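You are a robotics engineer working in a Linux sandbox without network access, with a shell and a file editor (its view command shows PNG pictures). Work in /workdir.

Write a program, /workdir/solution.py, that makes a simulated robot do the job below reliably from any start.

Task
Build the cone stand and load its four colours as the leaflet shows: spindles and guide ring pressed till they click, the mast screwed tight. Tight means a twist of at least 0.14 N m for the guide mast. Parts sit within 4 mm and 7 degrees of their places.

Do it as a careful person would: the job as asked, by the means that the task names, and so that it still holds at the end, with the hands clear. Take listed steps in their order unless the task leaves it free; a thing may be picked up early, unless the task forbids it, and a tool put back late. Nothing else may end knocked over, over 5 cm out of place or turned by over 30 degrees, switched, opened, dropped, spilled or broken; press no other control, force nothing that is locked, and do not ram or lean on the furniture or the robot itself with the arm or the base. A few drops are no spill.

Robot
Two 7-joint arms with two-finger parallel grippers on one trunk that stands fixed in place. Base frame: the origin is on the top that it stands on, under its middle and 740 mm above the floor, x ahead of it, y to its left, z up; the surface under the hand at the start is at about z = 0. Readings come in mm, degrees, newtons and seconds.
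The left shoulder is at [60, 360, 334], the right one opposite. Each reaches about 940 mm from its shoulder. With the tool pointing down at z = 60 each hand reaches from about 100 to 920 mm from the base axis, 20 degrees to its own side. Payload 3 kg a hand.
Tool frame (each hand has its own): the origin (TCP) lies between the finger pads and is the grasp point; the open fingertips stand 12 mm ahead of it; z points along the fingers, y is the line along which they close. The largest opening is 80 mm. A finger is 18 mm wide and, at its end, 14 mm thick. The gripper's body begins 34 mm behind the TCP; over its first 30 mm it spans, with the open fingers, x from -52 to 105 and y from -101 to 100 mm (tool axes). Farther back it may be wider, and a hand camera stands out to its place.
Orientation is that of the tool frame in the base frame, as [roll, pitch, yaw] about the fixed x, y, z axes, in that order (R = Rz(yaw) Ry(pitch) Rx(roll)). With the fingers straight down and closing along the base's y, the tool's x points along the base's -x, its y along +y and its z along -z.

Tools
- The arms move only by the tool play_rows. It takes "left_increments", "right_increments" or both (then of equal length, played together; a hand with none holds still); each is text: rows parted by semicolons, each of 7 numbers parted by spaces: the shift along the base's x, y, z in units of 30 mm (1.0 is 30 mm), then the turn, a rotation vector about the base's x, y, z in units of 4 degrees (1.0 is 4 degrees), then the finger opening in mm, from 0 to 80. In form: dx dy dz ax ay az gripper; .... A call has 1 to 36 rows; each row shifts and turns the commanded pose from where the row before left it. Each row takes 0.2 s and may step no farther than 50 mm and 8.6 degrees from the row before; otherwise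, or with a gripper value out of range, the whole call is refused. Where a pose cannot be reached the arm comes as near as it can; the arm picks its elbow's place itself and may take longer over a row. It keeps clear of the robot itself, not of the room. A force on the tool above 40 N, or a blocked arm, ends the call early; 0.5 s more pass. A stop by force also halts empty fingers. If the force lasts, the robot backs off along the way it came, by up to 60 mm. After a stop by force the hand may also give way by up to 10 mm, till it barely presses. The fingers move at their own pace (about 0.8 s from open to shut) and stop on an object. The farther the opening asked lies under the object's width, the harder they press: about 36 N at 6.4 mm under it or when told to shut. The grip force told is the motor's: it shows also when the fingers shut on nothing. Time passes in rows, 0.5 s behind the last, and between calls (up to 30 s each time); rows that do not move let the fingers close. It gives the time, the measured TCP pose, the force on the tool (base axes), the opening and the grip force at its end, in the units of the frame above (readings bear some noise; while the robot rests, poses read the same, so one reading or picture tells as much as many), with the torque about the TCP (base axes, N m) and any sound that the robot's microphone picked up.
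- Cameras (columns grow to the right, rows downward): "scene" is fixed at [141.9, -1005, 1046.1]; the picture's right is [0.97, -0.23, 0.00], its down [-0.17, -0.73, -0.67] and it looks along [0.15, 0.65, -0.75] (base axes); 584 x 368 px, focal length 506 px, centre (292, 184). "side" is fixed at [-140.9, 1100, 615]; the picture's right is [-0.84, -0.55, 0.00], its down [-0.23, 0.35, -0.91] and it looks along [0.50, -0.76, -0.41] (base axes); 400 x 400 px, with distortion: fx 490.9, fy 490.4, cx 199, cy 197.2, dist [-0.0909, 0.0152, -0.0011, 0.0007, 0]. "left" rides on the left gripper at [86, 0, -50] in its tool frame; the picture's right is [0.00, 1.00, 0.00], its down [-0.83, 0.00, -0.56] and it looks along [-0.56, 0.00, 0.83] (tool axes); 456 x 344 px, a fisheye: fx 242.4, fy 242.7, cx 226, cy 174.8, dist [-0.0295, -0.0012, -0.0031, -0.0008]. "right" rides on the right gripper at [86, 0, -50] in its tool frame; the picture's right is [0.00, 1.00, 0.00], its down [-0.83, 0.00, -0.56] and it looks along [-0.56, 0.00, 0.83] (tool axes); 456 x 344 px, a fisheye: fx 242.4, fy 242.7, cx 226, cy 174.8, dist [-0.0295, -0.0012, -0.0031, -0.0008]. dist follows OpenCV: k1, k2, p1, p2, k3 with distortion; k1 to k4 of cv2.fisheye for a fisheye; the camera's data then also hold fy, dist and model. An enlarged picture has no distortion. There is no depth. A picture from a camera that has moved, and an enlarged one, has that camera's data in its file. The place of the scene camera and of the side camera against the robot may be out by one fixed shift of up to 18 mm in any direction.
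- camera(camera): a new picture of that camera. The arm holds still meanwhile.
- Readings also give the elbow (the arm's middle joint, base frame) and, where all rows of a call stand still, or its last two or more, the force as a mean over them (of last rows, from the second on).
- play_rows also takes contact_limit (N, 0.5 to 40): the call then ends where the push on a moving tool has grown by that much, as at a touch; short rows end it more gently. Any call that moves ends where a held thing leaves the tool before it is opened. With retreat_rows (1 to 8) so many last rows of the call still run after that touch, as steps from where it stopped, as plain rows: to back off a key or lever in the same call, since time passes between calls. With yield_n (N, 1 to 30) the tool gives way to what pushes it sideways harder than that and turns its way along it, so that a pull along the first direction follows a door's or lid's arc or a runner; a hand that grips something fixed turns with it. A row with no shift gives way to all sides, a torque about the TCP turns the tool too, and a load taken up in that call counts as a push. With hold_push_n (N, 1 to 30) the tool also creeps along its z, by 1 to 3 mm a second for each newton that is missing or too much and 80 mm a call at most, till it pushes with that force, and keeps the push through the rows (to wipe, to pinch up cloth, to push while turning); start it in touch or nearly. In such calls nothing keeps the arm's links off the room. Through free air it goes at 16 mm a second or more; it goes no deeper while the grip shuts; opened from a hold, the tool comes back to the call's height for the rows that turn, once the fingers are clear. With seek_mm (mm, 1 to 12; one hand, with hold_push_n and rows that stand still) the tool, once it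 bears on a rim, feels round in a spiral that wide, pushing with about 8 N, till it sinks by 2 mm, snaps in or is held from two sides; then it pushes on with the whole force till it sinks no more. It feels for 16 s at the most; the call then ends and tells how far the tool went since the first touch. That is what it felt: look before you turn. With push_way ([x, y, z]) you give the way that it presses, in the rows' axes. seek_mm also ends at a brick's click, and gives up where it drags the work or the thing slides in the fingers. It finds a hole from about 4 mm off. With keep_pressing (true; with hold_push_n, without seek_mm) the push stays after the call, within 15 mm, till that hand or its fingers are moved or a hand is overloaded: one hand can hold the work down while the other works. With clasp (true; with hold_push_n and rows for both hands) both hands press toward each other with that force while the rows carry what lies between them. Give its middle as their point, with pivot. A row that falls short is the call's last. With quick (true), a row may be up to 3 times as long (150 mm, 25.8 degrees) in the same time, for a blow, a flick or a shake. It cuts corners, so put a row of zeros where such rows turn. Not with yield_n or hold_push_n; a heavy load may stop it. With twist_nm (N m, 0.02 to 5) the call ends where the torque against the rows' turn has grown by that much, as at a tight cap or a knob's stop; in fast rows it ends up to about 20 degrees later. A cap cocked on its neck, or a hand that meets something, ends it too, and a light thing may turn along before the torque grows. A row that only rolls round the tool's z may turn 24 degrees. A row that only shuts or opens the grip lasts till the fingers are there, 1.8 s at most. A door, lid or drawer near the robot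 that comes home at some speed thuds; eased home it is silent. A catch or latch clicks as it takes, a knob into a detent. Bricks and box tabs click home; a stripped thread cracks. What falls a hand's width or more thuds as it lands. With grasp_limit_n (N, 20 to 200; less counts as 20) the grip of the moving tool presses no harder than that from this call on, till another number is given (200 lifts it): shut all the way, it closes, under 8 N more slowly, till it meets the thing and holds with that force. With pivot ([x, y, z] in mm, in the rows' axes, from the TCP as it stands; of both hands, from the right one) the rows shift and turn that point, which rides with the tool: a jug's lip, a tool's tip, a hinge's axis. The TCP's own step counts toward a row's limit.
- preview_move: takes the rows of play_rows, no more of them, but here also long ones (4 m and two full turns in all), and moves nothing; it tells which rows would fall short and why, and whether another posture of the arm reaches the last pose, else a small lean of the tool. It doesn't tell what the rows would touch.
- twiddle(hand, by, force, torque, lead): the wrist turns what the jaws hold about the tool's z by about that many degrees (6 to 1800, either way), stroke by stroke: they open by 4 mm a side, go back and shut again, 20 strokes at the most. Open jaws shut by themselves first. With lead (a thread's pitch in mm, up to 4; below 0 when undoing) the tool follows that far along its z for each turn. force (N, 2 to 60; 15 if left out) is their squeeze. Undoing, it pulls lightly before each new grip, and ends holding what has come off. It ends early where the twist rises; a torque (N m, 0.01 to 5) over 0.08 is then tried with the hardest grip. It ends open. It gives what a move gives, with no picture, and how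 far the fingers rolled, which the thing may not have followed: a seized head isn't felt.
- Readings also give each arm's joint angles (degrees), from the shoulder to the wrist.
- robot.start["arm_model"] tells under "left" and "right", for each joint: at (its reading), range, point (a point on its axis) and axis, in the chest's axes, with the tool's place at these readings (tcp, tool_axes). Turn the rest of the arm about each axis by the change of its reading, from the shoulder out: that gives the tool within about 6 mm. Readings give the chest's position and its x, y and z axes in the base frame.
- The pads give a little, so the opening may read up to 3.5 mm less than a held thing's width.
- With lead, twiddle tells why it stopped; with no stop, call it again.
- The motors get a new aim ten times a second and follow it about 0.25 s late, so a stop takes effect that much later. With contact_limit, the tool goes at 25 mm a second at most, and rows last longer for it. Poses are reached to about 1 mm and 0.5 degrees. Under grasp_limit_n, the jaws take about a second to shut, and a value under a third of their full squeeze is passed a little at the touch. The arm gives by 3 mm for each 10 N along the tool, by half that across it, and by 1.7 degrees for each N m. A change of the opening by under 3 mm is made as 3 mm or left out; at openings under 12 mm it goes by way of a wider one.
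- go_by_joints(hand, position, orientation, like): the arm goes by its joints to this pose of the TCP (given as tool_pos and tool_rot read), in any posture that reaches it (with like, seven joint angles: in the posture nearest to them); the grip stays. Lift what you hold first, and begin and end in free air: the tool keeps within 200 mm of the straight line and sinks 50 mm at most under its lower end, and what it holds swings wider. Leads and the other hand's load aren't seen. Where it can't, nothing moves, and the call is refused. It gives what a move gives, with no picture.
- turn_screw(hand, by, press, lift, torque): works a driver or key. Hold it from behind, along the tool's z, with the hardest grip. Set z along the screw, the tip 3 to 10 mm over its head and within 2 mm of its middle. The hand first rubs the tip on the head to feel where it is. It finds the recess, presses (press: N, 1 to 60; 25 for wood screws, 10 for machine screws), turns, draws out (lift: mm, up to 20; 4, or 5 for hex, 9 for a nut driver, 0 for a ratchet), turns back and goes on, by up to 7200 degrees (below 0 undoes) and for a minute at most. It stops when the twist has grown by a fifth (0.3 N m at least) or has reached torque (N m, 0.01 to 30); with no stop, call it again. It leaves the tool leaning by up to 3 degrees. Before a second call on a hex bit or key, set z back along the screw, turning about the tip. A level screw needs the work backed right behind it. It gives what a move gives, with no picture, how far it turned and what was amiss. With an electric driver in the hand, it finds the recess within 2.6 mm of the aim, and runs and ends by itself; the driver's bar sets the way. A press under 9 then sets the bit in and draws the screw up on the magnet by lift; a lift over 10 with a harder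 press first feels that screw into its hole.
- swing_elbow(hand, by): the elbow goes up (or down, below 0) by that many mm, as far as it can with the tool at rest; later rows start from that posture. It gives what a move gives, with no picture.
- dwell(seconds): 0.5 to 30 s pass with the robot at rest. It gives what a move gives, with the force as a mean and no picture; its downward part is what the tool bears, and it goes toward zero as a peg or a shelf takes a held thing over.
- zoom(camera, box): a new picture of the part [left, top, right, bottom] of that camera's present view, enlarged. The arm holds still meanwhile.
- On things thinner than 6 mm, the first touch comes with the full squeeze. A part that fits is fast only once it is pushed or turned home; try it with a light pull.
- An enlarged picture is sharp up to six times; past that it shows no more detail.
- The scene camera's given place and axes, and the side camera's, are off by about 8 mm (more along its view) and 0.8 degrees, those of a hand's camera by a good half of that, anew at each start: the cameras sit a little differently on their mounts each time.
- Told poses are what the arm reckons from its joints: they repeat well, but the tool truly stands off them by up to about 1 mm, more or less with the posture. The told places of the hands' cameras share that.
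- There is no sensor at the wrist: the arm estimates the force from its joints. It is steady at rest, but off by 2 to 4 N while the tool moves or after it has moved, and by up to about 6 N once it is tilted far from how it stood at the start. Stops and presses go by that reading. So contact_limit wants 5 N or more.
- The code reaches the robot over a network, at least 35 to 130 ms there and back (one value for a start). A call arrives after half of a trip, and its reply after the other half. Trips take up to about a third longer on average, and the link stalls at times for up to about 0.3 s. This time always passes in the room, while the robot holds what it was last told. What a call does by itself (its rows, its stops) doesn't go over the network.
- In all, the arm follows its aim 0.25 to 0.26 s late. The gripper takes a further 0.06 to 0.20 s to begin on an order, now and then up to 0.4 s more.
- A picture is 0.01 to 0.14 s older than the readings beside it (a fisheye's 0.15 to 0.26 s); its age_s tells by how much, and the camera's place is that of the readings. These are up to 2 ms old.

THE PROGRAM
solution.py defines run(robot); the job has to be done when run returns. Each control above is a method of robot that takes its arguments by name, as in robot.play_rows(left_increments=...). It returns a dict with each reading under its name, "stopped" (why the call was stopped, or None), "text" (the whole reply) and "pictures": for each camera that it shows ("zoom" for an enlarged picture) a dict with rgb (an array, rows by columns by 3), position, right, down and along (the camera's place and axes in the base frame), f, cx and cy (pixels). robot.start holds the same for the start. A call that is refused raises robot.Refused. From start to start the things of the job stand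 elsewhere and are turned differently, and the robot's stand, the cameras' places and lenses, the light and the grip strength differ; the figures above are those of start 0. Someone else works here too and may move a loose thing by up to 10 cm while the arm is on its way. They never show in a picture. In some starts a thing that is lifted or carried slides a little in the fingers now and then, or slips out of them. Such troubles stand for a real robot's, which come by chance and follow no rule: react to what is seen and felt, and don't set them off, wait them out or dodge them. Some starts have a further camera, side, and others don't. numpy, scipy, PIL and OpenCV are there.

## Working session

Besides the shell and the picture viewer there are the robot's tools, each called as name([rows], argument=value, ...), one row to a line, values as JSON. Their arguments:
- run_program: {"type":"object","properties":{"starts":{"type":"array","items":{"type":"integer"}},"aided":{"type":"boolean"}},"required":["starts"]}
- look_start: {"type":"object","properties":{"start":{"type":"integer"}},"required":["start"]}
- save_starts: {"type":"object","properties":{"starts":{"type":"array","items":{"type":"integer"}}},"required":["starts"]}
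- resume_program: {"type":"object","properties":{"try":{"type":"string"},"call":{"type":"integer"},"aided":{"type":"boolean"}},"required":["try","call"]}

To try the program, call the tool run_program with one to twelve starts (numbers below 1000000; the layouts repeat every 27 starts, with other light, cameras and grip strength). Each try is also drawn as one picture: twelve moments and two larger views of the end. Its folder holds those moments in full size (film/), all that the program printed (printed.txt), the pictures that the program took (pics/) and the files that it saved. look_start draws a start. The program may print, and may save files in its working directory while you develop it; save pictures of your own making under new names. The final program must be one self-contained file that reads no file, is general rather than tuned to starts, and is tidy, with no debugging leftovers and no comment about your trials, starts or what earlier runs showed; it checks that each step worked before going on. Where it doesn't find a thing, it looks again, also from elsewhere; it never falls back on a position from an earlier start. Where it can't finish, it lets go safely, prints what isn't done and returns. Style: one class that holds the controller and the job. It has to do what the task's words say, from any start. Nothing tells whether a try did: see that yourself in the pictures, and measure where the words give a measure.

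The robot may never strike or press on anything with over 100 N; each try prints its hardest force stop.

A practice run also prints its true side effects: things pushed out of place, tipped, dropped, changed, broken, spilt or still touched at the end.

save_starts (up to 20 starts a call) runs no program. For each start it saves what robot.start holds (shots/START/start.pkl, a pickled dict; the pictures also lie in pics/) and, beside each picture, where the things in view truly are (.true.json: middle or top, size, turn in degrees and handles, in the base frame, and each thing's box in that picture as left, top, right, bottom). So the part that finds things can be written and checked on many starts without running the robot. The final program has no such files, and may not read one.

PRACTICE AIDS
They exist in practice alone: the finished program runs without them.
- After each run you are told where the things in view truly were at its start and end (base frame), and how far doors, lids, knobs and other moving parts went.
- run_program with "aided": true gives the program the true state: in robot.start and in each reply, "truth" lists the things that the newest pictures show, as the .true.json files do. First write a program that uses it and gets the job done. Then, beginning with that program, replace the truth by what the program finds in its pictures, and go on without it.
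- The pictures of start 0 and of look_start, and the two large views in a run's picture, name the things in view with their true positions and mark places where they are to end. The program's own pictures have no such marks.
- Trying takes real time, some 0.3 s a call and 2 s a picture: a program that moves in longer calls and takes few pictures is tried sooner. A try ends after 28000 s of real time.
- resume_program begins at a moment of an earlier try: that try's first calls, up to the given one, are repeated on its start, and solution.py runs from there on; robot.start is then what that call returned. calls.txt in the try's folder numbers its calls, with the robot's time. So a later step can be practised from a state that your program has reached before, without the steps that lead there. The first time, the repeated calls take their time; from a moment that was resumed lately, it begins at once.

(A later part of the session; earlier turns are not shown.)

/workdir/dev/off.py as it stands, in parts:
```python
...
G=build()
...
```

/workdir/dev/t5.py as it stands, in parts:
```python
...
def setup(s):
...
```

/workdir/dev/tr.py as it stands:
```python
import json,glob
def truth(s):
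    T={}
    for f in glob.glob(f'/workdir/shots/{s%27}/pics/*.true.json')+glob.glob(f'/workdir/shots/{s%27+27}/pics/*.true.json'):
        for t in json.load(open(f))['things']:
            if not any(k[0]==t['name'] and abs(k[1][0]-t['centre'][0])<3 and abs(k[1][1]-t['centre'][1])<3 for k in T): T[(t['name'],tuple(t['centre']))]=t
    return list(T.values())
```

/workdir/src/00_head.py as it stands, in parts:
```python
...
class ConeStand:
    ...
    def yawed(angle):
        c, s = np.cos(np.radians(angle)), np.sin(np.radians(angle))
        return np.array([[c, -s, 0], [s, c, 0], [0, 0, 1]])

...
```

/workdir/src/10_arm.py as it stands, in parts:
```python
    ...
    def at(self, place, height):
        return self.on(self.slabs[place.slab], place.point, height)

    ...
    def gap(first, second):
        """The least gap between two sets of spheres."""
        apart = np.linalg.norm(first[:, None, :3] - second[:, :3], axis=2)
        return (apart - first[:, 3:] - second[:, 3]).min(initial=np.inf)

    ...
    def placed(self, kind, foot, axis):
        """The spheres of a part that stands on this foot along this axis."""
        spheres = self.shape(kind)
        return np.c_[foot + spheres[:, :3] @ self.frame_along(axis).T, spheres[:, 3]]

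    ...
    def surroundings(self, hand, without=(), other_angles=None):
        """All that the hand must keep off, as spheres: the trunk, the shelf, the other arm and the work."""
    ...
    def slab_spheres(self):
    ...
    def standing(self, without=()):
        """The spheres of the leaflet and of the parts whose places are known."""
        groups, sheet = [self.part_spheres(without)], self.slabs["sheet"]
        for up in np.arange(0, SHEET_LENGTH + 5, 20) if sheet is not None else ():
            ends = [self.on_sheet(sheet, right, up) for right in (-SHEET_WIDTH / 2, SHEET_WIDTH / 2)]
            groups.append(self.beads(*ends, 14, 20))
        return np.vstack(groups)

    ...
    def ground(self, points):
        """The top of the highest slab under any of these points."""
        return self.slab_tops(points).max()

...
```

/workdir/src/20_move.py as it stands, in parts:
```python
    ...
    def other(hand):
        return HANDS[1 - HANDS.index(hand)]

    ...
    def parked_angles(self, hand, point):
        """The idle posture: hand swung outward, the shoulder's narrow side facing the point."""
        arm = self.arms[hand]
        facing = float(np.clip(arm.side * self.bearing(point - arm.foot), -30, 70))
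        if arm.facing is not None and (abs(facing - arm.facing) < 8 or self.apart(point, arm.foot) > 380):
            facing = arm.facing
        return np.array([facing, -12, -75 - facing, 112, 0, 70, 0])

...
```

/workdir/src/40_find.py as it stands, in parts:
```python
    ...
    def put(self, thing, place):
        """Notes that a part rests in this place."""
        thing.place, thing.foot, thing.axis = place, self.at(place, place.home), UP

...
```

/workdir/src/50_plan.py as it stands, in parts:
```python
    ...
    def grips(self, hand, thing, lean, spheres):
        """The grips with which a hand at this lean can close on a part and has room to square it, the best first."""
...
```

run_program(starts=[117,120,121,122,123,124,125,126,127,128,129,130])

```text
start 117: the program ran to its end; ended at 1266 s after 586 calls; force stops 0; side effects: none; picture: runs/033_start117/film.png
truly, at the start (base frame, mm): cone stand base middle [358.0, -19.0, 8.0], turned -93.0 degrees; felt pad middle [292.0, 304.0, 5.0], turned -74.0 degrees; red embroidery cone middle [421.0, -186.0, 50.0], turned -89.0 degrees; felt pad middle [303.0, 418.0, 5.0], turned -55.0 degrees; yellow embroidery cone middle [181.0, -213.0, 50.0], turned -123.0 degrees; felt pad middle [437.0, 311.0, 5.0], turned -109.0 degrees; green embroidery cone middle [471.0, -285.0, 50.0], turned -77.0 degrees; felt pad middle [421.0, 427.0, 5.0], turned -113.0 degrees; blue embroidery cone middle [276.0, -176.0, 50.0], turned -90.0 degrees; cone spindle middle [285.0, 214.0, 52.0], turned -103.0 degrees; cone spindle middle [334.0, 203.0, 52.0], turned -103.0 degrees; cone spindle middle [383.0, 192.0, 52.0], turned -103.0 degrees; cone spindle middle [431.0, 180.0, 52.0],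 turned -103.0 degrees; guide mast middle [480.0, 169.0, 95.0], turned -103.0 degrees; guide ring middle [202.0, -391.0, 13.0], turned -92.0 degrees; cone stand leaflet middle [654.0, -13.0, 133.0], turned -87.0 degrees
truly, at the end (base frame, mm): cone stand base middle [358.0, -19.0, 8.0], turned -93.0 degrees; felt pad middle [310.0, 34.0, 20.0], turned 177.0 degrees; red embroidery cone middle [409.0, 28.0, 74.0], turned -121.0 degrees; felt pad middle [305.0, -66.0, 20.0], turned -165.0 degrees; yellow embroidery cone middle [404.0, -73.0, 74.0], turned -110.0 degrees; felt pad middle [404.0, -72.0, 20.0], turned 174.0 degrees; green embroidery cone middle [310.0, 33.0, 74.0], turned -19.0 degrees; felt pad middle [410.0, 28.0, 20.0], turned -130.0 degrees; blue embroidery cone middle [305.0, -66.0, 74.0], turned -107.0 degrees; cone spindle middle [305.0, -67.0, 47.0], turned -168.0 degrees; cone spindle middle [310.0, 33.0, 47.0], turned 42.0 degrees; cone spindle middle [405.0, -72.0, 48.0], turned -93.0 degrees; cone spindle middle [410.0, 28.0, 47.0], turned -48.0 degrees; guide mast middle [358.0, -19.0, 90.0], turned -157.0 degrees; guide ring middle [358.0, -19.0, 178.0], turned -51.0 degrees; yarn cake middle [740.0, -370.0, 550.0], turned -95.0 degrees
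Trying again: the guide ring slipped out of the left hand
The cone stand is built and loaded.

start 120: the program ran to its end; ended at 1069 s after 511 calls; force stops 0; side effects: none; picture: runs/033_start120/film.png
truly, at the start (base frame, mm): cone stand base middle [306.0, 11.0, 8.0], turned -98.0 degrees; felt pad middle [223.0, 283.0, 5.0], turned -83.0 degrees; red embroidery cone middle [436.0, -164.0, 50.0], turned -81.0 degrees; felt pad middle [304.0, 420.0, 5.0], turned -74.0 degrees; yellow embroidery cone middle [171.0, -239.0, 50.0], turned -113.0 degrees; felt pad middle [350.0, 299.0, 5.0], turned -103.0 degrees; green embroidery cone middle [401.0, -265.0, 50.0], turned -112.0 degrees; felt pad middle [456.0, 341.0, 5.0], turned -68.0 degrees; blue embroidery cone middle [282.0, -158.0, 50.0], turned -111.0 degrees; cone spindle middle [206.0, 196.0, 52.0], turned -92.0 degrees; cone spindle middle [256.0, 194.0, 52.0], turned -92.0 degrees; cone spindle middle [306.0, 192.0, 52.0], turned -92.0 degrees; cone spindle middle [356.0, 189.0, 52.0], turned -92.0 degrees; guide mast middle [406.0, 187.0, 95.0], turned -92.0 degrees; guide ring middle [276.0, -433.0, 13.0], turned -72.0 degrees; cone stand leaflet middle [629.0, -97.0, 133.0], turned -89.0 degrees
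truly, at the end (base frame, mm): cone stand base middle [306.0, 11.0, 8.0], turned -98.0 degrees; felt pad middle [363.0, 53.0, 20.0], turned -113.0 degrees; red embroidery cone middle [363.0, 52.0, 74.0], turned -28.0 degrees; felt pad middle [264.0, 68.0, 20.0], turned 83.0 degrees; yellow embroidery cone middle [347.0, -45.0, 74.0], turned -77.0 degrees; felt pad middle [348.0, -45.0, 20.0], turned 174.0 degrees; green embroidery cone middle [264.0, 66.0, 74.0], turned -60.0 degrees; felt pad middle [249.0, -31.0, 20.0], turned -167.0 degrees; blue embroidery cone middle [250.0, -33.0, 74.0], turned -146.0 degrees; cone spindle middle [249.0, -31.0, 47.0], turned -142.0 degrees; cone spindle middle [263.0, 68.0, 47.0], turned 37.0 degrees; cone spindle middle [348.0, -45.0, 47.0], turned -158.0 degrees; cone spindle middle [362.0, 54.0, 47.0], turned -53.0 degrees; guide mast middle [306.0, 11.0, 90.0], turned -95.0 degrees; guide ring middle [306.0, 11.0, 178.0], turned -12.0 degrees; yarn cake middle [740.0, -370.0, 550.0], turned -95.0 degrees
The cone stand is built and loaded.

start 121: the program ran to its end; ended at 1183 s after 585 calls; force stops 0; side effects: none; picture: runs/033_start121/film.png
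truly, at the start (base frame, mm): cone stand base middle [374.0, 14.0, 8.0], turned -84.0 degrees; felt pad middle [173.0, 252.0, 5.0], turned -64.0 degrees; red embroidery cone middle [407.0, -165.0, 50.0], turned -124.0 degrees; felt pad middle [265.0, 316.0, 5.0], turned -88.0 degrees; yellow embroidery cone middle [248.0, -267.0, 50.0], turned -99.0 degrees; felt pad middle [429.0, 300.0, 5.0], turned -69.0 degrees; green embroidery cone middle [374.0, -263.0, 50.0], turned -58.0 degrees; felt pad middle [431.0, 404.0, 5.0], turned -116.0 degrees; blue embroidery cone middle [202.0, -109.0, 50.0], turned -63.0 degrees; cone spindle middle [264.0, 209.0, 52.0], turned -93.0 degrees; cone spindle middle [314.0, 207.0, 52.0], turned -93.0 degrees; cone spindle middle [364.0, 204.0, 52.0], turned -93.0 degrees; cone spindle middle [414.0, 201.0, 52.0], turned -93.0 degrees; guide mast middle [464.0, 198.0, 95.0], turned -93.0 degrees; guide ring middle [366.0, -418.0, 13.0], turned -60.0 degrees; cone stand leaflet middle [674.0, 14.0, 133.0], turned -87.0 degrees
truly, at the end (base frame, mm): cone stand base middle [374.0, 13.0, 8.0], turned -84.0 degrees; felt pad middle [429.0, -32.0, 20.0], turned -89.0 degrees; red embroidery cone middle [420.0, 66.0, 74.0], turned -59.0 degrees; felt pad middle [419.0, 68.0, 20.0], turned -53.0 degrees; yellow embroidery cone middle [429.0, -33.0, 74.0], turned -80.0 degrees; felt pad middle [329.0, -42.0, 20.0], turned -105.0 degrees; green embroidery cone middle [318.0, 57.0, 74.0], turned 25.0 degrees; felt pad middle [319.0, 58.0, 20.0], turned 73.0 degrees; blue embroidery cone middle [329.0, -41.0, 74.0], turned -72.0 degrees; cone spindle middle [329.0, -42.0, 47.0], turned -159.0 degrees; cone spindle middle [319.0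, 58.0, 47.0], turned 50.0 degrees; cone spindle middle [429.0, -32.0, 47.0], turned 140.0 degrees; cone spindle middle [419.0, 68.0, 47.0], turned -39.0 degrees; guide mast middle [374.0, 13.0, 90.0], turned -153.0 degrees; guide ring middle [374.0, 13.0, 178.0], turned 5.0 degrees; yarn cake middle [740.0, -370.0, 550.0], turned -95.0 degrees
Trying again: the green cone slipped out of the left hand
Trying again: the green cone slipped out of the right hand
Trying again: the green cone slipped out of the left hand
The cone stand is built and loaded.

start 122: the program ran to its end; ended at 1090 s after 637 calls; force stops 0; side effects: none; picture: runs/033_start122/film.png
truly, at the start (base frame, mm): cone stand base middle [335.0, 12.0, 8.0], turned -103.0 degrees; felt pad middle [295.0, 301.0, 5.0], turned -92.0 degrees; red embroidery cone middle [365.0, -157.0, 50.0], turned -84.0 degrees; felt pad middle [192.0, 284.0, 5.0], turned -96.0 degrees; yellow embroidery cone middle [179.0, -284.0, 50.0], turned -126.0 degrees; felt pad middle [373.0, 299.0, 5.0], turned -90.0 degrees; green embroidery cone middle [367.0, -239.0, 50.0], turned -69.0 degrees; felt pad middle [478.0, 419.0, 5.0], turned -59.0 degrees; blue embroidery cone middle [273.0, -193.0, 50.0], turned -101.0 degrees; cone spindle middle [206.0, 201.0, 52.0], turned -92.0 degrees; cone spindle middle [255.0, 199.0, 52.0], turned -92.0 degrees; cone spindle middle [305.0, 197.0, 52.0], turned -92.0 degrees; cone spindle middle [355.0, 195.0, 52.0], turned -92.0 degrees; guide mast middle [405.0, 193.0, 95.0], turned -92.0 degrees; guide ring middle [468.0, -398.0, 13.0], turned -83.0 degrees; cone stand leaflet middle [632.0, 87.0, 133.0], turned -82.0 degrees
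truly, at the end (base frame, mm): cone stand base middle [335.0, 11.0, 8.0], turned -103.0 degrees; felt pad middle [297.0, 71.0, 20.0], turned 62.0 degrees; red embroidery cone middle [395.0, 47.0, 74.0], turned -53.0 degrees; felt pad middle [372.0, -49.0, 20.0], turned -133.0 degrees; yellow embroidery cone middle [372.0, -48.0, 74.0], turned -169.0 degrees; felt pad middle [395.0, 48.0, 20.0], turned -118.0 degrees; green embroidery cone middle [297.0, 70.0, 74.0], turned -22.0 degrees; felt pad middle [274.0, -26.0, 20.0], turned -177.0 degrees; blue embroidery cone middle [275.0, -27.0, 74.0], turned -128.0 degrees; cone spindle middle [275.0, -26.0, 47.0], turned -148.0 degrees; cone spindle middle [298.0, 72.0, 47.0], turned -69.0 degrees; cone spindle middle [372.0, -49.0, 47.0], turned -103.0 degrees; cone spindle middle [395.0, 48.0, 47.0], turned -58.0 degrees; guide mast middle [335.0, 11.0, 90.0], turned -101.0 degrees; guide ring middle [335.0, 11.0, 178.0], turned -11.0 degrees; yarn cake middle [740.0, -370.0, 550.0], turned -95.0 degrees
Trying again: the spindle did not find its hole
The cone stand is built and loaded.

start 123: the program ran to its end; ended at 1267 s after 612 calls; force stops 0; side effects: none; picture: runs/033_start123/film.png
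truly, at the start (base frame, mm): cone stand base middle [321.0, 0.0, 8.0], turned -102.0 degrees; felt pad middle [162.0, 239.0, 5.0], turned -90.0 degrees; red embroidery cone middle [404.0, -188.0, 50.0], turned -107.0 degrees; felt pad middle [297.0, 335.0, 5.0], turned -81.0 degrees; yellow embroidery cone middle [201.0, -231.0, 50.0], turned -126.0 degrees; felt pad middle [399.0, 294.0, 5.0], turned -101.0 degrees; green embroidery cone middle [508.0, -214.0, 50.0], turned -71.0 degrees; felt pad middle [410.0, 394.0, 5.0], turned -100.0 degrees; blue embroidery cone middle [315.0, -206.0, 50.0], turned -88.0 degrees; cone spindle middle [281.0, 196.0, 52.0], turned -96.0 degrees; cone spindle middle [331.0, 191.0, 52.0], turned -96.0 degrees; cone spindle middle [381.0, 187.0, 52.0], turned -96.0 degrees; cone spindle middle [431.0, 182.0, 52.0], turned -96.0 degrees; guide mast middle [481.0, 177.0, 95.0], turned -96.0 degrees; guide ring middle [383.0, -383.0, 13.0], turned -114.0 degrees; cone stand leaflet middle [642.0, 54.0, 133.0], turned -86.0 degrees
truly, at the end (base frame, mm): cone stand base middle [321.0, 0.0, 8.0], turned -102.0 degrees; felt pad middle [262.0, -38.0, 20.0], turned -147.0 degrees; red embroidery cone middle [380.0, 38.0, 74.0], turned -74.0 degrees; felt pad middle [283.0, 60.0, 20.0], turned 3.0 degrees; yellow embroidery cone middle [358.0, -59.0, 74.0], turned -123.0 degrees; felt pad middle [358.0, -59.0, 20.0], turned -112.0 degrees; green embroidery cone middle [283.0, 58.0, 74.0], turned -53.0 degrees; felt pad middle [380.0, 39.0, 20.0], turned -113.0 degrees; blue embroidery cone middle [261.0, -38.0, 74.0], turned 45.0 degrees; cone spindle middle [261.0, -38.0, 47.0], turned -90.0 degrees; cone spindle middle [282.0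, 60.0, 47.0], turned -60.0 degrees; cone spindle middle [359.0, -59.0, 47.0], turned -162.0 degrees; cone spindle middle [380.0, 38.0, 47.0], turned -57.0 degrees; guide mast middle [321.0, 0.0, 90.0], turned -98.0 degrees; guide ring middle [321.0, 0.0, 178.0], turned -104.0 degrees; spindle block middle [381.0, 187.0, 10.0], turned -96.0 degrees
Trying again: the spindle slipped out of the right hand
Trying again: the blue cone slipped out of the left hand
Trying again: the guide ring slipped out of the right hand
The cone stand is built and loaded.

start 124: the program ran to its end; ended at 1032 s after 516 calls; force stops 0; side effects: none; picture: runs/033_start124/film.png
truly, at the start (base frame, mm): cone stand base middle [336.0, 37.0, 8.0], turned -90.0 degrees; felt pad middle [275.0, 294.0, 5.0], turned -97.0 degrees; red embroidery cone middle [419.0, -174.0, 50.0], turned -115.0 degrees; felt pad middle [257.0, 425.0, 5.0], turned -93.0 degrees; yellow embroidery cone middle [320.0, -270.0, 50.0], turned -99.0 degrees; felt pad middle [440.0, 308.0, 5.0], turned -99.0 degrees; green embroidery cone middle [419.0, -275.0, 50.0], turned -87.0 degrees; felt pad middle [352.0, 322.0, 5.0], turned -88.0 degrees; blue embroidery cone middle [228.0, -176.0, 50.0], turned -91.0 degrees; cone spindle middle [242.0, 186.0, 52.0], turned -82.0 degrees; cone spindle middle [291.0, 192.0, 52.0], turned -82.0 degrees; cone spindle middle [341.0, 199.0, 52.0], turned -82.0 degrees; cone spindle middle [391.0, 205.0, 52.0], turned -82.0 degrees; guide mast middle [440.0, 212.0, 95.0], turned -82.0 degrees; guide ring middle [291.0, -452.0, 13.0], turned -119.0 degrees; cone stand leaflet middle [615.0, -80.0, 133.0], turned -82.0 degrees
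truly, at the end (base frame, mm): cone stand base middle [336.0, 37.0, 8.0], turned -90.0 degrees; felt pad middle [286.0, -13.0, 20.0], turned -157.0 degrees; red embroidery cone middle [387.0, 86.0, 74.0], turned -54.0 degrees; felt pad middle [386.0, 87.0, 20.0], turned -15.0 degrees; yellow embroidery cone middle [387.0, -13.0, 74.0], turned -129.0 degrees; felt pad middle [287.0, 87.0, 20.0], turned -161.0 degrees; green embroidery cone middle [287.0, 86.0, 74.0], turned -26.0 degrees; felt pad middle [386.0, -13.0, 20.0], turned -14.0 degrees; blue embroidery cone middle [286.0, -14.0, 74.0], turned -105.0 degrees; cone spindle middle [286.0, -13.0, 47.0], turned 31.0 degrees; cone spindle middle [286.0, 87.0, 47.0], turned 45.0 degrees; cone spindle middle [386.0, -13.0, 48.0], turned -103.0 degrees; cone spindle middle [386.0, 87.0, 47.0], turned -45.0 degrees; guide mast middle [336.0, 37.0, 90.0], turned -72.0 degrees; guide ring middle [336.0, 37.0, 178.0], turned -44.0 degrees; yarn cake middle [740.0, -370.0, 550.0], turned -95.0 degrees
The cone stand is built and loaded.

start 125: the program ran to its end; ended at 1065 s after 551 calls; force stops 0; side effects: none; picture: runs/033_start125/film.png
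truly, at the start (base frame, mm): cone stand base middle [321.0, -20.0, 8.0], turned -89.0 degrees; felt pad middle [209.0, 243.0, 5.0], turned -112.0 degrees; red embroidery cone middle [478.0, -129.0, 50.0], turned -95.0 degrees; felt pad middle [297.0, 319.0, 5.0], turned -89.0 degrees; yellow embroidery cone middle [289.0, -253.0, 50.0], turned -56.0 degrees; felt pad middle [399.0, 318.0, 5.0], turned -92.0 degrees; green embroidery cone middle [519.0, -248.0, 50.0], turned -105.0 degrees; felt pad middle [410.0, 406.0, 5.0], turned -92.0 degrees; blue embroidery cone middle [156.0, -123.0, 50.0], turned -117.0 degrees; cone spindle middle [292.0, 214.0, 52.0], turned -92.0 degrees; cone spindle middle [342.0, 213.0, 52.0], turned -92.0 degrees; cone spindle middle [392.0, 212.0, 52.0], turned -92.0 degrees; cone spindle middle [442.0, 210.0, 52.0], turned -92.0 degrees; guide mast middle [492.0, 209.0, 95.0], turned -92.0 degrees; guide ring middle [413.0, -435.0, 13.0], turned -85.0 degrees; cone stand leaflet middle [679.0, 39.0, 133.0], turned -94.0 degrees
truly, at the end (base frame, mm): cone stand base middle [321.0, -20.0, 8.0], turned -89.0 degrees; felt pad middle [371.0, 31.0, 20.0], turned -44.0 degrees; red embroidery cone middle [370.0, 30.0, 74.0], turned -138.0 degrees; felt pad middle [271.0, 30.0, 20.0], turned 76.0 degrees; yellow embroidery cone middle [372.0, -68.0, 74.0], turned -75.0 degrees; felt pad middle [372.0, -68.0, 20.0], turned 150.0 degrees; green embroidery cone middle [271.0, 29.0, 74.0], turned -75.0 degrees; felt pad middle [272.0, -70.0, 20.0], turned 179.0 degrees; blue embroidery cone middle [272.0, -70.0, 74.0], turned -133.0 degrees; cone spindle middle [272.0, -70.0, 47.0], turned 120.0 degrees; cone spindle middle [271.0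, 30.0, 47.0], turned 139.0 degrees; cone spindle middle [372.0, -69.0, 47.0], turned -149.0 degrees; cone spindle middle [371.0, 31.0, 47.0], turned -75.0 degrees; guide mast middle [321.0, -20.0, 90.0], turned -90.0 degrees; guide ring middle [321.0, -20.0, 178.0], turned 4.0 degrees; hooped cloth middle [685.0, -492.0, 5.0], turned -89.0 degrees
Trying again: the guide mast slipped out of the right hand
The cone stand is built and loaded.

start 126: the program ran to its end; ended at 1270 s after 696 calls; force stops 0; side effects: none; picture: runs/033_start126/film.png
truly, at the start (base frame, mm): cone stand base middle [345.0, 55.0, 8.0], turned -77.0 degrees; felt pad middle [223.0, 368.0, 5.0], turned -88.0 degrees; red embroidery cone middle [385.0, -142.0, 50.0], turned -84.0 degrees; felt pad middle [302.0, 462.0, 5.0], turned -106.0 degrees; yellow embroidery cone middle [179.0, -228.0, 50.0], turned -90.0 degrees; felt pad middle [482.0, 341.0, 5.0], turned -96.0 degrees; green embroidery cone middle [350.0, -224.0, 50.0], turned -74.0 degrees; felt pad middle [379.0, 362.0, 5.0], turned -92.0 degrees; blue embroidery cone middle [255.0, -116.0, 50.0], turned -59.0 degrees; cone spindle middle [172.0, 225.0, 52.0], turned -91.0 degrees; cone spindle middle [222.0, 225.0, 52.0], turned -91.0 degrees; cone spindle middle [272.0, 224.0, 52.0], turned -91.0 degrees; cone spindle middle [322.0, 224.0, 52.0], turned -91.0 degrees; guide mast middle [372.0, 223.0, 95.0], turned -91.0 degrees; guide ring middle [330.0, -394.0, 13.0], turned -65.0 degrees; cone stand leaflet middle [631.0, 64.0, 133.0], turned -100.0 degrees
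truly, at the end (base frame, mm): cone stand base middle [345.0, 55.0, 8.0], turned -77.0 degrees; felt pad middle [383.0, 114.0, 20.0], turned -46.0 degrees; red embroidery cone middle [383.0, 115.0, 74.0], turned -101.0 degrees; felt pad middle [285.0, 92.0, 20.0], turned 72.0 degrees; yellow embroidery cone middle [404.0, 16.0, 74.0], turned -62.0 degrees; felt pad middle [405.0, 16.0, 20.0], turned -158.0 degrees; green embroidery cone middle [284.0, 92.0, 74.0], turned 179.0 degrees; felt pad middle [308.0, -5.0, 20.0], turned -169.0 degrees; blue embroidery cone middle [309.0, -5.0, 74.0], turned 179.0 degrees; cone spindle middle [307.0, -5.0, 47.0], turned -167.0 degrees; cone spindle middle [286.0, 93.0, 47.0], turned 103.0 degrees; cone spindle middle [405.0, 17.0, 47.0], turned 147.0 degrees; cone spindle middle [383.0, 114.0, 47.0], turned -32.0 degrees; guide mast middle [345.0, 55.0, 90.0], turned -91.0 degrees; guide ring middle [345.0, 55.0, 178.0], turned 13.0 degrees; hooped cloth middle [686.0, -442.0, 5.0], turned -89.0 degrees
Trying again: the spindle did not find its hole
Trying again: the left hand did not get to its pose
Trying again: the blue cone slipped out of the left hand
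The cone stand is built and loaded.

start 127: the program ran to its end; ended at 1153 s after 548 calls; force stops 0; side effects: none; picture: runs/033_start127/film.png
truly, at the start (base frame, mm): cone stand base middle [310.0, 14.0, 8.0], turned -108.0 degrees; felt pad middle [216.0, 291.0, 5.0], turned -58.0 degrees; red embroidery cone middle [392.0, -189.0, 50.0], turned -90.0 degrees; felt pad middle [292.0, 410.0, 5.0], turned -81.0 degrees; yellow embroidery cone middle [180.0, -212.0, 50.0], turned -105.0 degrees; felt pad middle [346.0, 281.0, 5.0], turned -110.0 degrees; green embroidery cone middle [285.0, -280.0, 50.0], turned -71.0 degrees; felt pad middle [380.0, 401.0, 5.0], turned -82.0 degrees; blue embroidery cone middle [282.0, -177.0, 50.0], turned -100.0 degrees; cone spindle middle [249.0, 182.0, 52.0], turned -87.0 degrees; cone spindle middle [298.0, 185.0, 52.0], turned -87.0 degrees; cone spindle middle [348.0, 188.0, 52.0], turned -87.0 degrees; cone spindle middle [398.0, 191.0, 52.0], turned -87.0 degrees; guide mast middle [448.0, 193.0, 95.0], turned -87.0 degrees; guide ring middle [393.0, -446.0, 13.0], turned -72.0 degrees; cone stand leaflet middle [608.0, -88.0, 133.0], turned -96.0 degrees
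truly, at the end (base frame, mm): cone stand base middle [310.0, 14.0, 8.0], turned -108.0 degrees; felt pad middle [373.0, 46.0, 20.0], turned -74.0 degrees; red embroidery cone middle [374.0, 46.0, 74.0], turned -48.0 degrees; felt pad middle [247.0, -18.0, 20.0], turned 156.0 degrees; yellow embroidery cone middle [341.0, -50.0, 74.0], turned -108.0 degrees; felt pad middle [341.0, -49.0, 20.0], turned 174.0 degrees; green embroidery cone middle [279.0, 77.0, 74.0], turned -14.0 degrees; felt pad middle [278.0, 76.0, 20.0], turned 120.0 degrees; blue embroidery cone middle [248.0, -19.0, 74.0], turned -133.0 degrees; cone spindle middle [247.0, -18.0, 47.0], turned 16.0 degrees; cone spindle middle [278.0, 77.0, 47.0], turned 27.0 degrees; cone spindle middle [342.0, -49.0, 47.0], turned -167.0 degrees; cone spindle middle [373.0, 46.0, 47.0], turned -63.0 degrees; guide mast middle [310.0, 14.0, 90.0], turned -100.0 degrees; guide ring middle [310.0, 14.0, 178.0], turned -17.0 degrees; yarn cake middle [740.0, -370.0, 550.0], turned -95.0 degrees
The cone stand is built and loaded.

start 128: the program ran to its end; ended at 1057 s after 532 calls; force stops 0; side effects: none; picture: runs/033_start128/film.png
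truly, at the start (base frame, mm): cone stand base middle [310.0, -8.0, 8.0], turned -78.0 degrees; felt pad middle [214.0, 303.0, 5.0], turned -70.0 degrees; red embroidery cone middle [373.0, -174.0, 50.0], turned -107.0 degrees; felt pad middle [310.0, 370.0, 5.0], turned -78.0 degrees; yellow embroidery cone middle [219.0, -279.0, 50.0], turned -63.0 degrees; felt pad middle [389.0, 301.0, 5.0], turned -88.0 degrees; green embroidery cone middle [315.0, -262.0, 50.0], turned -77.0 degrees; felt pad middle [411.0, 403.0, 5.0], turned -95.0 degrees; blue embroidery cone middle [282.0, -168.0, 50.0], turned -80.0 degrees; cone spindle middle [189.0, 211.0, 52.0], turned -93.0 degrees; cone spindle middle [239.0, 208.0, 52.0], turned -93.0 degrees; cone spindle middle [289.0, 205.0, 52.0], turned -93.0 degrees; cone spindle middle [339.0, 202.0, 52.0], turned -93.0 degrees; guide mast middle [389.0, 199.0, 95.0], turned -93.0 degrees; guide ring middle [450.0, -410.0, 13.0], turned -66.0 degrees; cone stand leaflet middle [567.0, 78.0, 133.0], turned -91.0 degrees
truly, at the end (base frame, mm): cone stand base middle [310.0, -8.0, 8.0], turned -78.0 degrees; felt pad middle [270.0, -67.0, 20.0], turned -139.0 degrees; red embroidery cone middle [348.0, 51.0, 74.0], turned -125.0 degrees; felt pad middle [349.0, 51.0, 20.0], turned -64.0 degrees; yellow embroidery cone middle [369.0, -46.0, 74.0], turned -21.0 degrees; felt pad middle [369.0, -47.0, 20.0], turned -151.0 degrees; green embroidery cone middle [251.0, 32.0, 74.0], turned 10.0 degrees; felt pad middle [251.0, 31.0, 20.0], turned 96.0 degrees; blue embroidery cone middle [271.0, -67.0, 74.0], turned -98.0 degrees; cone spindle middle [271.0, -67.0, 47.0], turned -168.0 degrees; cone spindle middle [251.0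, 31.0, 47.0], turned 147.0 degrees; cone spindle middle [369.0, -47.0, 47.0], turned -93.0 degrees; cone spindle middle [349.0, 51.0, 47.0], turned -124.0 degrees; guide mast middle [310.0, -8.0, 90.0], turned -92.0 degrees; guide ring middle [310.0, -8.0, 178.0], turned -34.0 degrees; hooped cloth middle [685.0, -492.0, 5.0], turned -89.0 degrees
The cone stand is built and loaded.

start 129: the program ran to its end; ended at 1019 s after 497 calls; force stops 0; side effects: none; picture: runs/033_start129/film.png
truly, at the start (base frame, mm): cone stand base middle [330.0, 6.0, 8.0], turned -117.0 degrees; felt pad middle [162.0, 214.0, 5.0], turned -110.0 degrees; red embroidery cone middle [399.0, -193.0, 50.0], turned -96.0 degrees; felt pad middle [305.0, 323.0, 5.0], turned -57.0 degrees; yellow embroidery cone middle [170.0, -228.0, 50.0], turned -95.0 degrees; felt pad middle [469.0, 298.0, 5.0], turned -103.0 degrees; green embroidery cone middle [489.0, -283.0, 50.0], turned -118.0 degrees; felt pad middle [344.0, 417.0, 5.0], turned -103.0 degrees; blue embroidery cone middle [256.0, -190.0, 50.0], turned -93.0 degrees; cone spindle middle [264.0, 189.0, 52.0], turned -85.0 degrees; cone spindle middle [314.0, 193.0, 52.0], turned -85.0 degrees; cone spindle middle [363.0, 198.0, 52.0], turned -85.0 degrees; cone spindle middle [413.0, 202.0, 52.0], turned -85.0 degrees; guide mast middle [463.0, 207.0, 95.0], turned -85.0 degrees; guide ring middle [347.0, -441.0, 13.0], turned -127.0 degrees; cone stand leaflet middle [660.0, 13.0, 133.0], turned -92.0 degrees
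truly, at the end (base frame, mm): cone stand base middle [330.0, 6.0, 8.0], turned -117.0 degrees; felt pad middle [353.0, -61.0, 20.0], turned -92.0 degrees; red embroidery cone middle [397.0, 26.0, 74.0], turned -62.0 degrees; felt pad middle [308.0, 73.0, 20.0], turned 19.0 degrees; yellow embroidery cone middle [351.0, -62.0, 74.0], turned -107.0 degrees; felt pad middle [263.0, -17.0, 20.0], turned -162.0 degrees; green embroidery cone middle [307.0, 71.0, 74.0], turned -100.0 degrees; felt pad middle [397.0, 28.0, 20.0], turned -25.0 degrees; blue embroidery cone middle [263.0, -17.0, 74.0], turned -44.0 degrees; cone spindle middle [263.0, -16.0, 47.0], turned 4.0 degrees; cone spindle middle [307.0, 73.0, 47.0], turned 19.0 degrees; cone spindle middle [352.0, -61.0, 47.0], turned -176.0 degrees; cone spindle middle [397.0, 28.0, 47.0], turned -72.0 degrees; guide mast middle [330.0, 6.0, 90.0], turned -82.0 degrees; guide ring middle [330.0, 6.0, 178.0], turned -72.0 degrees; yarn cake middle [740.0, -370.0, 550.0], turned -95.0 degrees
The cone stand is built and loaded.

start 130: the program ran to its end; ended at 1071 s after 545 calls; force stops 0; side effects: none; picture: runs/033_start130/film.png
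truly, at the start (base frame, mm): cone stand base middle [292.0, -1.0, 8.0], turned -99.0 degrees; felt pad middle [232.0, 293.0, 5.0], turned -106.0 degrees; red embroidery cone middle [386.0, -174.0, 50.0], turned -69.0 degrees; felt pad middle [279.0, 426.0, 5.0], turned -85.0 degrees; yellow embroidery cone middle [264.0, -252.0, 50.0], turned -68.0 degrees; felt pad middle [449.0, 290.0, 5.0], turned -97.0 degrees; green embroidery cone middle [348.0, -284.0, 50.0], turned -85.0 degrees; felt pad middle [422.0, 430.0, 5.0], turned -102.0 degrees; blue embroidery cone middle [213.0, -165.0, 50.0], turned -100.0 degrees; cone spindle middle [191.0, 183.0, 52.0], turned -89.0 degrees; cone spindle middle [241.0, 185.0, 52.0], turned -89.0 degrees; cone spindle middle [291.0, 186.0, 52.0], turned -89.0 degrees; cone spindle middle [341.0, 187.0, 52.0], turned -89.0 degrees; guide mast middle [391.0, 188.0, 95.0], turned -89.0 degrees; guide ring middle [356.0, -446.0, 13.0], turned -102.0 degrees; cone stand leaflet middle [580.0, -78.0, 133.0], turned -79.0 degrees
truly, at the end (base frame, mm): cone stand base middle [292.0, -2.0, 8.0], turned -99.0 degrees; felt pad middle [334.0, -59.0, 20.0], turned 111.0 degrees; red embroidery cone middle [348.0, 41.0, 74.0], turned -108.0 degrees; felt pad middle [348.0, 40.0, 20.0], turned -109.0 degrees; yellow embroidery cone middle [333.0, -59.0, 74.0], turned -91.0 degrees; felt pad middle [249.0, 55.0, 20.0], turned 179.0 degrees; green embroidery cone middle [250.0, 55.0, 74.0], turned -34.0 degrees; felt pad middle [234.0, -43.0, 20.0], turned 143.0 degrees; blue embroidery cone middle [234.0, -43.0, 74.0], turned -124.0 degrees; cone spindle middle [235.0, -44.0, 47.0], turned -129.0 degrees; cone spindle middle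 [250.0, 55.0, 47.0], turned 36.0 degrees; cone spindle middle [334.0, -58.0, 47.0], turned -84.0 degrees; cone spindle middle [349.0, 40.0, 47.0], turned -54.0 degrees; guide mast middle [292.0, -2.0, 90.0], turned 172.0 degrees; guide ring middle [292.0, -2.0, 178.0], turned -7.0 degrees; yarn cake middle [740.0, -370.0, 550.0], turned -95.0 degrees
The cone stand is built and loaded.
```

View /workdir/runs/033_start123/film.png

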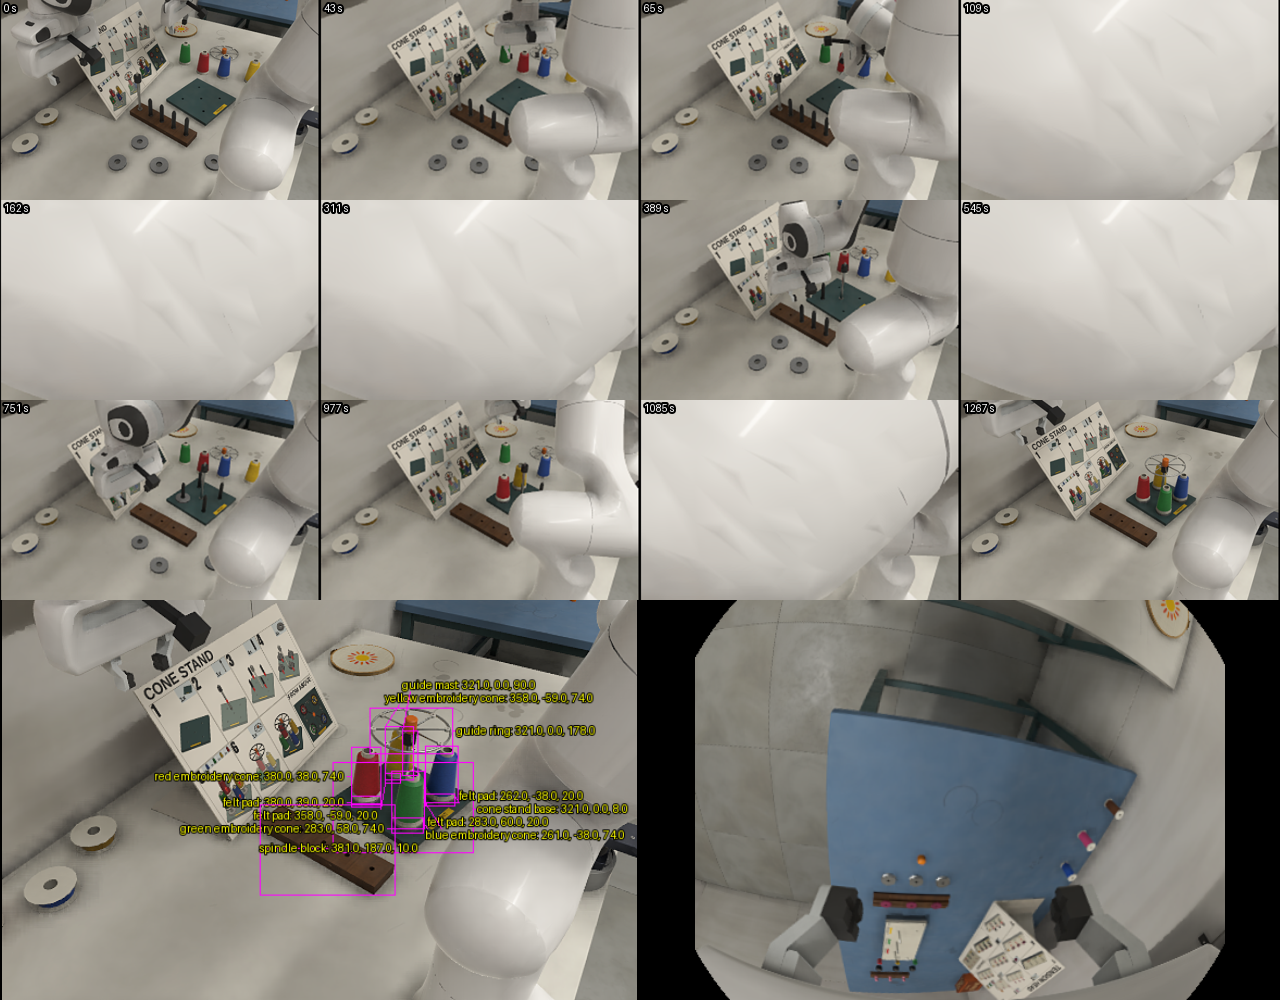

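```bash
cd /workdir; cp solution.py dev/good_033.py; for r in runs/033*; do echo $r $(grep -c "rose to the torque" $r/calls.txt) $(grep -ci "snap\|click" $r/calls.txt); done; head -c 1500 runs/033_start123/calls.txt; grep -n twiddle runs/033_start123/calls.txt | cut -c1-400
```

```text
runs/033_start117 0 0
runs/033_start120 0 0
runs/033_start121 0 0
runs/033_start122 0 0
runs/033_start123 0 0
runs/033_start124 0 0
runs/033_start125 0 0
runs/033_start126 0 0
runs/033_start127 0 0
runs/033_start128 0 0
runs/033_start129 0 0
runs/033_start130 0 0
1 1.8 s play_rows
2 3.2 s play_rows
3 5.3 s play_rows
4 7.3 s play_rows
5 8.7 s dwell
6 8.8 s camera
7 9.0 s camera
8 14.9 s zoom
9 24.6 s play_rows
10 27.0 s go_by_joints
11 31.4 s go_by_joints
12 34.1 s play_rows
13 35.8 s go_by_joints
14 37.5 s play_rows
15 38.5 s play_rows
16 39.8 s dwell
17 40.0 s zoom
18 41.6 s play_rows
19 43.0 s play_rows
20 46.3 s play_rows
21 47.7 s play_rows
22 49.0 s dwell
23 49.2 s zoom
24 51.2 s play_rows
25 55.0 s play_rows
26 56.5 s play_rows
27 57.8 s dwell
28 57.9 s zoom
29 60.2 s play_rows
30 63.8 s play_rows
31 65.3 s play_rows
32 66.3 s play_rows
33 67.7 s dwell
34 67.8 s zoom
35 69.4 s play_rows
36 70.8 s play_rows
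37 74.1 s play_rows
38 75.9 s go_by_joints
39 77.5 s play_rows
40 78.9 s dwell
41 79.0 s zoom
42 81.9 s play_rows
43 89.8 s play_rows
44 92.2 s play_rows
45 94.2 s go_by_joints
46 98.6 s go_by_joints
47 102.9 s go_by_joints
48 109.0 s play_rows
49 111.7 s go_by_joints
50 113.5 s play_rows
51 114.5 s play_rows
52 115.9 s dwell
53 116.0 s zoom
54 117.6 s play_rows
55 119.0 s play_rows
56 122.3 s play_rows
57 123.7 s play_rows
58 125.0 s dwell
59 125.2 s zoom
60 127.2 s play_rows
61 131.2 s play_rows
62 132.6 s play_rows
63 133.9 s dwell
64 134.1 s zoom
65 135.9 s play_rows
66 139.6 s play_rows
67 141.0 s play_rows
68 142.1 s play_rows
69 143.4 s dwell
70 143.6 s zoom
71 145.3 s play_rows
72 146.8 s play_rows
73 150.0 s play_rows
74 151.4 s play_rows
75 152.8 s dwell
76 152.9 s zoom
77 162.1 s play_rows
78 168.1 s play_rows
79 16100:100 224.4 s twiddle
101:101 286.9 s twiddle
102:102 311.2 s twiddle
```

```bash
cd /workdir/dev; cat t5.py; nproc; (python3 t15.py spindle 1 40 > /tmp/s1.txt & python3 t15.py mast 2 30 > /tmp/m1.txt & python3 t15.py cone 3 30 > /tmp/c1.txt & wait); for f in s1 m1 c1; do echo $f $(wc -l < /tmp/$f.txt) $(grep -c FAIL /tmp/$f.txt); grep FAIL /tmp/$f.txt; done
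```

```text
from off import *
from tr import truth
np.set_printoptions(precision=0,suppress=True,linewidth=160)
def setup(s):
    st=pickle.load(open(f'/workdir/shots/{s}/start.pkl','rb')); c=make(st); U=truth(s)
    g=lambda n:[t for t in U if n in t['name']]
    b=g('base')[0]; c.slabs['plate']=np.array([*b['centre'][:2],b['yaw']+90.])
    if g('leaflet'):
        l=g('leaflet')[0]; a=l['yaw']+90; c.slabs['sheet']=np.array([*(l['centre'][:2]-96*c.yawed(a)[:2,0]),a])
    pins=g('mast')+g('cone spindle')
    p=pins[0]; a=p['yaw']+90
    if not g('mast'): return None
    c.slabs['block']=np.array([*(p['centre'][:2]-100*c.yawed(a)[:2,0]),a])
    for th,sl in zip(c.things[:5],(100,50,0,-50,-100)): c.put(th,c.slot(th.kind,(float(sl),0.)))
    for th,t in zip(c.things[5:9],g('pad')): th.foot=np.array([*t['centre'][:2],0.])
    for th in c.things[9:]:
        t=g(th.tint+' embroidery' if th.kind=='cone' else 'guide ring')
        if t: th.foot=np.array([*t[0]['centre'][:2],0.])
    c.colour_plan=list(G['COLOURS']); c.assign_seats()
    return c
def dest(c,g):
    h=g.hand; th=g.held.thing
    sc=c.surroundings(h,[th],c.parked_angles(c.other(h),th.foot))
    return next(c.placings(h,g.held,th.foot,sc))
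if __name__=='__main__':
  for s in map(int,sys.argv[1:]):
    c=setup(s)
    if c is None: continue
    c.arms['left'].facing=0.; out=[]; t0=time.time()
    for th in c.things:
        if th.foot is None: out.append('?'); continue
        try:
            g=c.choose_grip(th); h=g.hand; d=dest(c,g)
            out.append('%s%s%d%s'%(th.kind[0],h[0].upper(),g.lean,'' if d[1] is th.goal else '>'+d[1].slab)+(' %s c%.0f'%(th.foot[:2],g.cost) if th.kind=='ring' else ''))
            c.arms[h].facing=None; o=c.other(h); c.arms[o].facing=c.parked_angles(o,th.foot)[0]
        except c.Trouble as e: out.append('FAIL %s %s'%(th.kind,th.foot))
        c.put(th,th.goal)
    print(s,' '.join(out),round(time.time()-t0),flush=True)
2
Still running in the background as job /tmp/bash_jobs.1000/f3a0543b1cc3 (pid 9213).
```

```bash
tail -n +32 /tmp/bash_jobs.1000/f3a0543b1cc3/stdout; head -20 /tmp/s1.txt; head -12 /tmp/m1.txt
```

```text
        try:
            g=c.choose_grip(th); h=g.hand; d=dest(c,g)
            out.append('%s%s%d%s'%(th.kind[0],h[0].upper(),g.lean,'' if d[1] is th.goal else '>'+d[1].slab)+(' %s c%.0f'%(th.foot[:2],g.cost) if th.kind=='ring' else ''))
            c.arms[h].facing=None; o=c.other(h); c.arms[o].facing=c.parked_angles(o,th.foot)[0]
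        except c.Trouble as e: out.append('FAIL %s %s'%(th.kind,th.foot))
        c.put(th,th.goal)
    print(s,' '.join(out),round(time.time()-t0),flush=True)
2
s1 40 7
24 [336.  18.  23.] b53 FAIL 3s
13 [543.  92.   8.] b102 FAIL 1s
12 [285. 122.   8.] b347 FAIL 0s
9 [299.  96.   8.] b184 FAIL 0s
2 [462.  33.   8.] b292 FAIL 0s
2 [392. -13.  23.] b76 FAIL 1s
4 [272. 157.   8.] b185 FAIL 0s
m1 30 1
14 [477. 170.  11.] b107 FAIL 1s
c1 30 1
4 [ 489. -105.   23.] b254 FAIL 9s
12 [280.   9.  23.] b152 R42/66>plate(-50) 5s
7 [284. -62.  23.] b195 R42/56>plate(-49) 15s
24 [336.  18.  23.] b53 FAIL 3s
14 [269.   5.  23.] b69 L32/56>table~(32) L42/56>block(-49) R22/56>plate(22) 55s
12 [344.  84.  23.] b9 R42/66>plate(-49) 22s
13 [245.  65.   8.] b88 R32/42>table~(32) R42/56>block(-49) R12/56>plate(12) 50s
18 [245. 163.   8.] b143 R12/42>table~(12) R42/56>plate(-49) 35s
13 [543.  92.   8.] b102 FAIL 1s
4 [336. -12.  23.] b180 R42/56>plate(-50) 8s
15 [384.  51.  23.] b339 R42/66>plate(-49) 19s
25 [435.  57.  23.] b137 R42/66>block(-50) R12/56>plate(12) 13s
9 [403. -25.  23.] b103 R32/56>table~(32) R42/56>plate(-49) 27s
13 [240. 121.   8.] b161 R42/56>block(-49) R12/56>plate(12) 18s
12 [285. 122.   8.] b347 FAIL 0s
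9 [341.  39.  23.] b67 R42/66>plate(-49) 5s
9 [299.  96.   8.] b184 FAIL 0s
19 [419. 106.   8.] b343 R22/66>table~(22) R42/66>plate(-49) 20s
5 [168.  85.   8.] b43 R42/56>block(-50) R0/56>plate(0) 15s
17 [481. 155.   8.] b12 L12/24>table~(12) L42/66>plate(-49) 33s
0 [335.  23.  23.] b122 L-22/66>table~(-22) L42/56>block(-49) R-12/56>plate(-12) 19s
22 [265.  11.  26.] b125 R42/118>plate(-47) 25s
7 [309.  27.  26.] b122 R42/118>plate(-47) 24s
20 [314.   2.  26.] b65 R42/148>plate(-47) 23s
14 [477. 170.  11.] b107 FAIL 1s
13 [388.  16.  26.] b298 R42/118>plate(-47) 24s
25 [476. 254.  11.] b115 L42/148>plate(-47) 105s
6 [369.  25.  26.] b327 R32/118>plate(-57) 23s
1 [322.  15.  26.] b57 R42/118>plate(-47) 15s
26 [487. 137.  11.] b21 L0/148>table~(0) L42/148>plate(-47) 48s
6 [381.   1.  26.] b132 R42/148>plate(-47) 15s
20 [268.   2.  26.] b73 R42/148>plate(-47) 15s
24 [286.  58.  26.] b203 R42/118>plate(-47) 18s
```

```bash
cd /workdir/dev; cat > t38.py <<'E'
"""collects lying cases that have no grip"""
from t5 import *
import copy
kind=sys.argv[1]; rng=np.random.default_rng(int(sys.argv[2])); cases=[]; N=int(sys.argv[3])
for k in range(N):
    s=int(rng.integers(27)); c=setup(s)
    if c is None: continue
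    idx=[i for i,t in enumerate(c.things) if t.kind==kind]; i=int(rng.choice(idx)); th=c.things[i]
    if th.foot is None: continue
    a=th.foot.copy(); b=c.at(th.goal,0)
    for t in c.things[:i]: c.put(t,t.goal)
    th.place=None; th.foot=None
    P=G['PARTS'][kind]; hgt,tl=P['lying']; half=P['outline'][-1][1]/2
    sp=np.vstack([c.standing(),c.slab_spheres()])
    for _ in range(200):
        m=a+(b-a)*rng.random()+rng.normal(0,45,3); be=rng.random()*360; ax=c.yawed(be)@[np.sin(np.radians(tl)),0,np.cos(np.radians(tl))]
        f=m-half*ax; f[2]=hgt
        ends=np.array([f,f+2*half*ax]); g=[c.ground(e[None]) for e in ends]
        if g[0]==g[1]==15: f[2]+=15
        if c.gap(c.placed(kind,f,ax),sp)>-1.5: break
    if rng.random()<0.5:   # rolls till it meets something
        u=c.yawed(be+90*rng.choice([-1,1]))[:,0]
        for _ in range(60):
            if c.gap(c.placed(kind,f+u,ax),sp)<-1.5 or c.ground((f+u+half*ax)[None])!=c.ground((f+half*ax)[None]): break
            f=f+u
    th.foot,th.axis=f,ax; c.arms['left'].facing=0.
    sc={h:c.surroundings(h,[th],c.parked_angles(c.other(h),th.foot)) for h in G['HANDS']}
    ok=any(c.grips(h,th,ln,sc[h]) for ln in (0,42,22,12,32,-12,-22) for h in G['HANDS'])
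    if not ok: cases.append((s,i,f,ax)); print(s,i,f+half*ax,round(be),flush=True)
print(len(cases),'of',N); pickle.dump(cases,open('/tmp/cases_%s.pkl'%kind,'wb'))
E
(python3 t38.py spindle 1 200 > /tmp/s2.txt & (python3 t38.py mast 2 120 > /tmp/m2.txt; python3 t38.py cone 3 120 > /tmp/c2.txt) & wait); tail -n 1 /tmp/s2.txt /tmp/m2.txt /tmp/c2.txt
```

```text
==> /tmp/s2.txt <==
58 of 200

==> /tmp/m2.txt <==
20 of 120

==> /tmp/c2.txt <==
13 of 120
```

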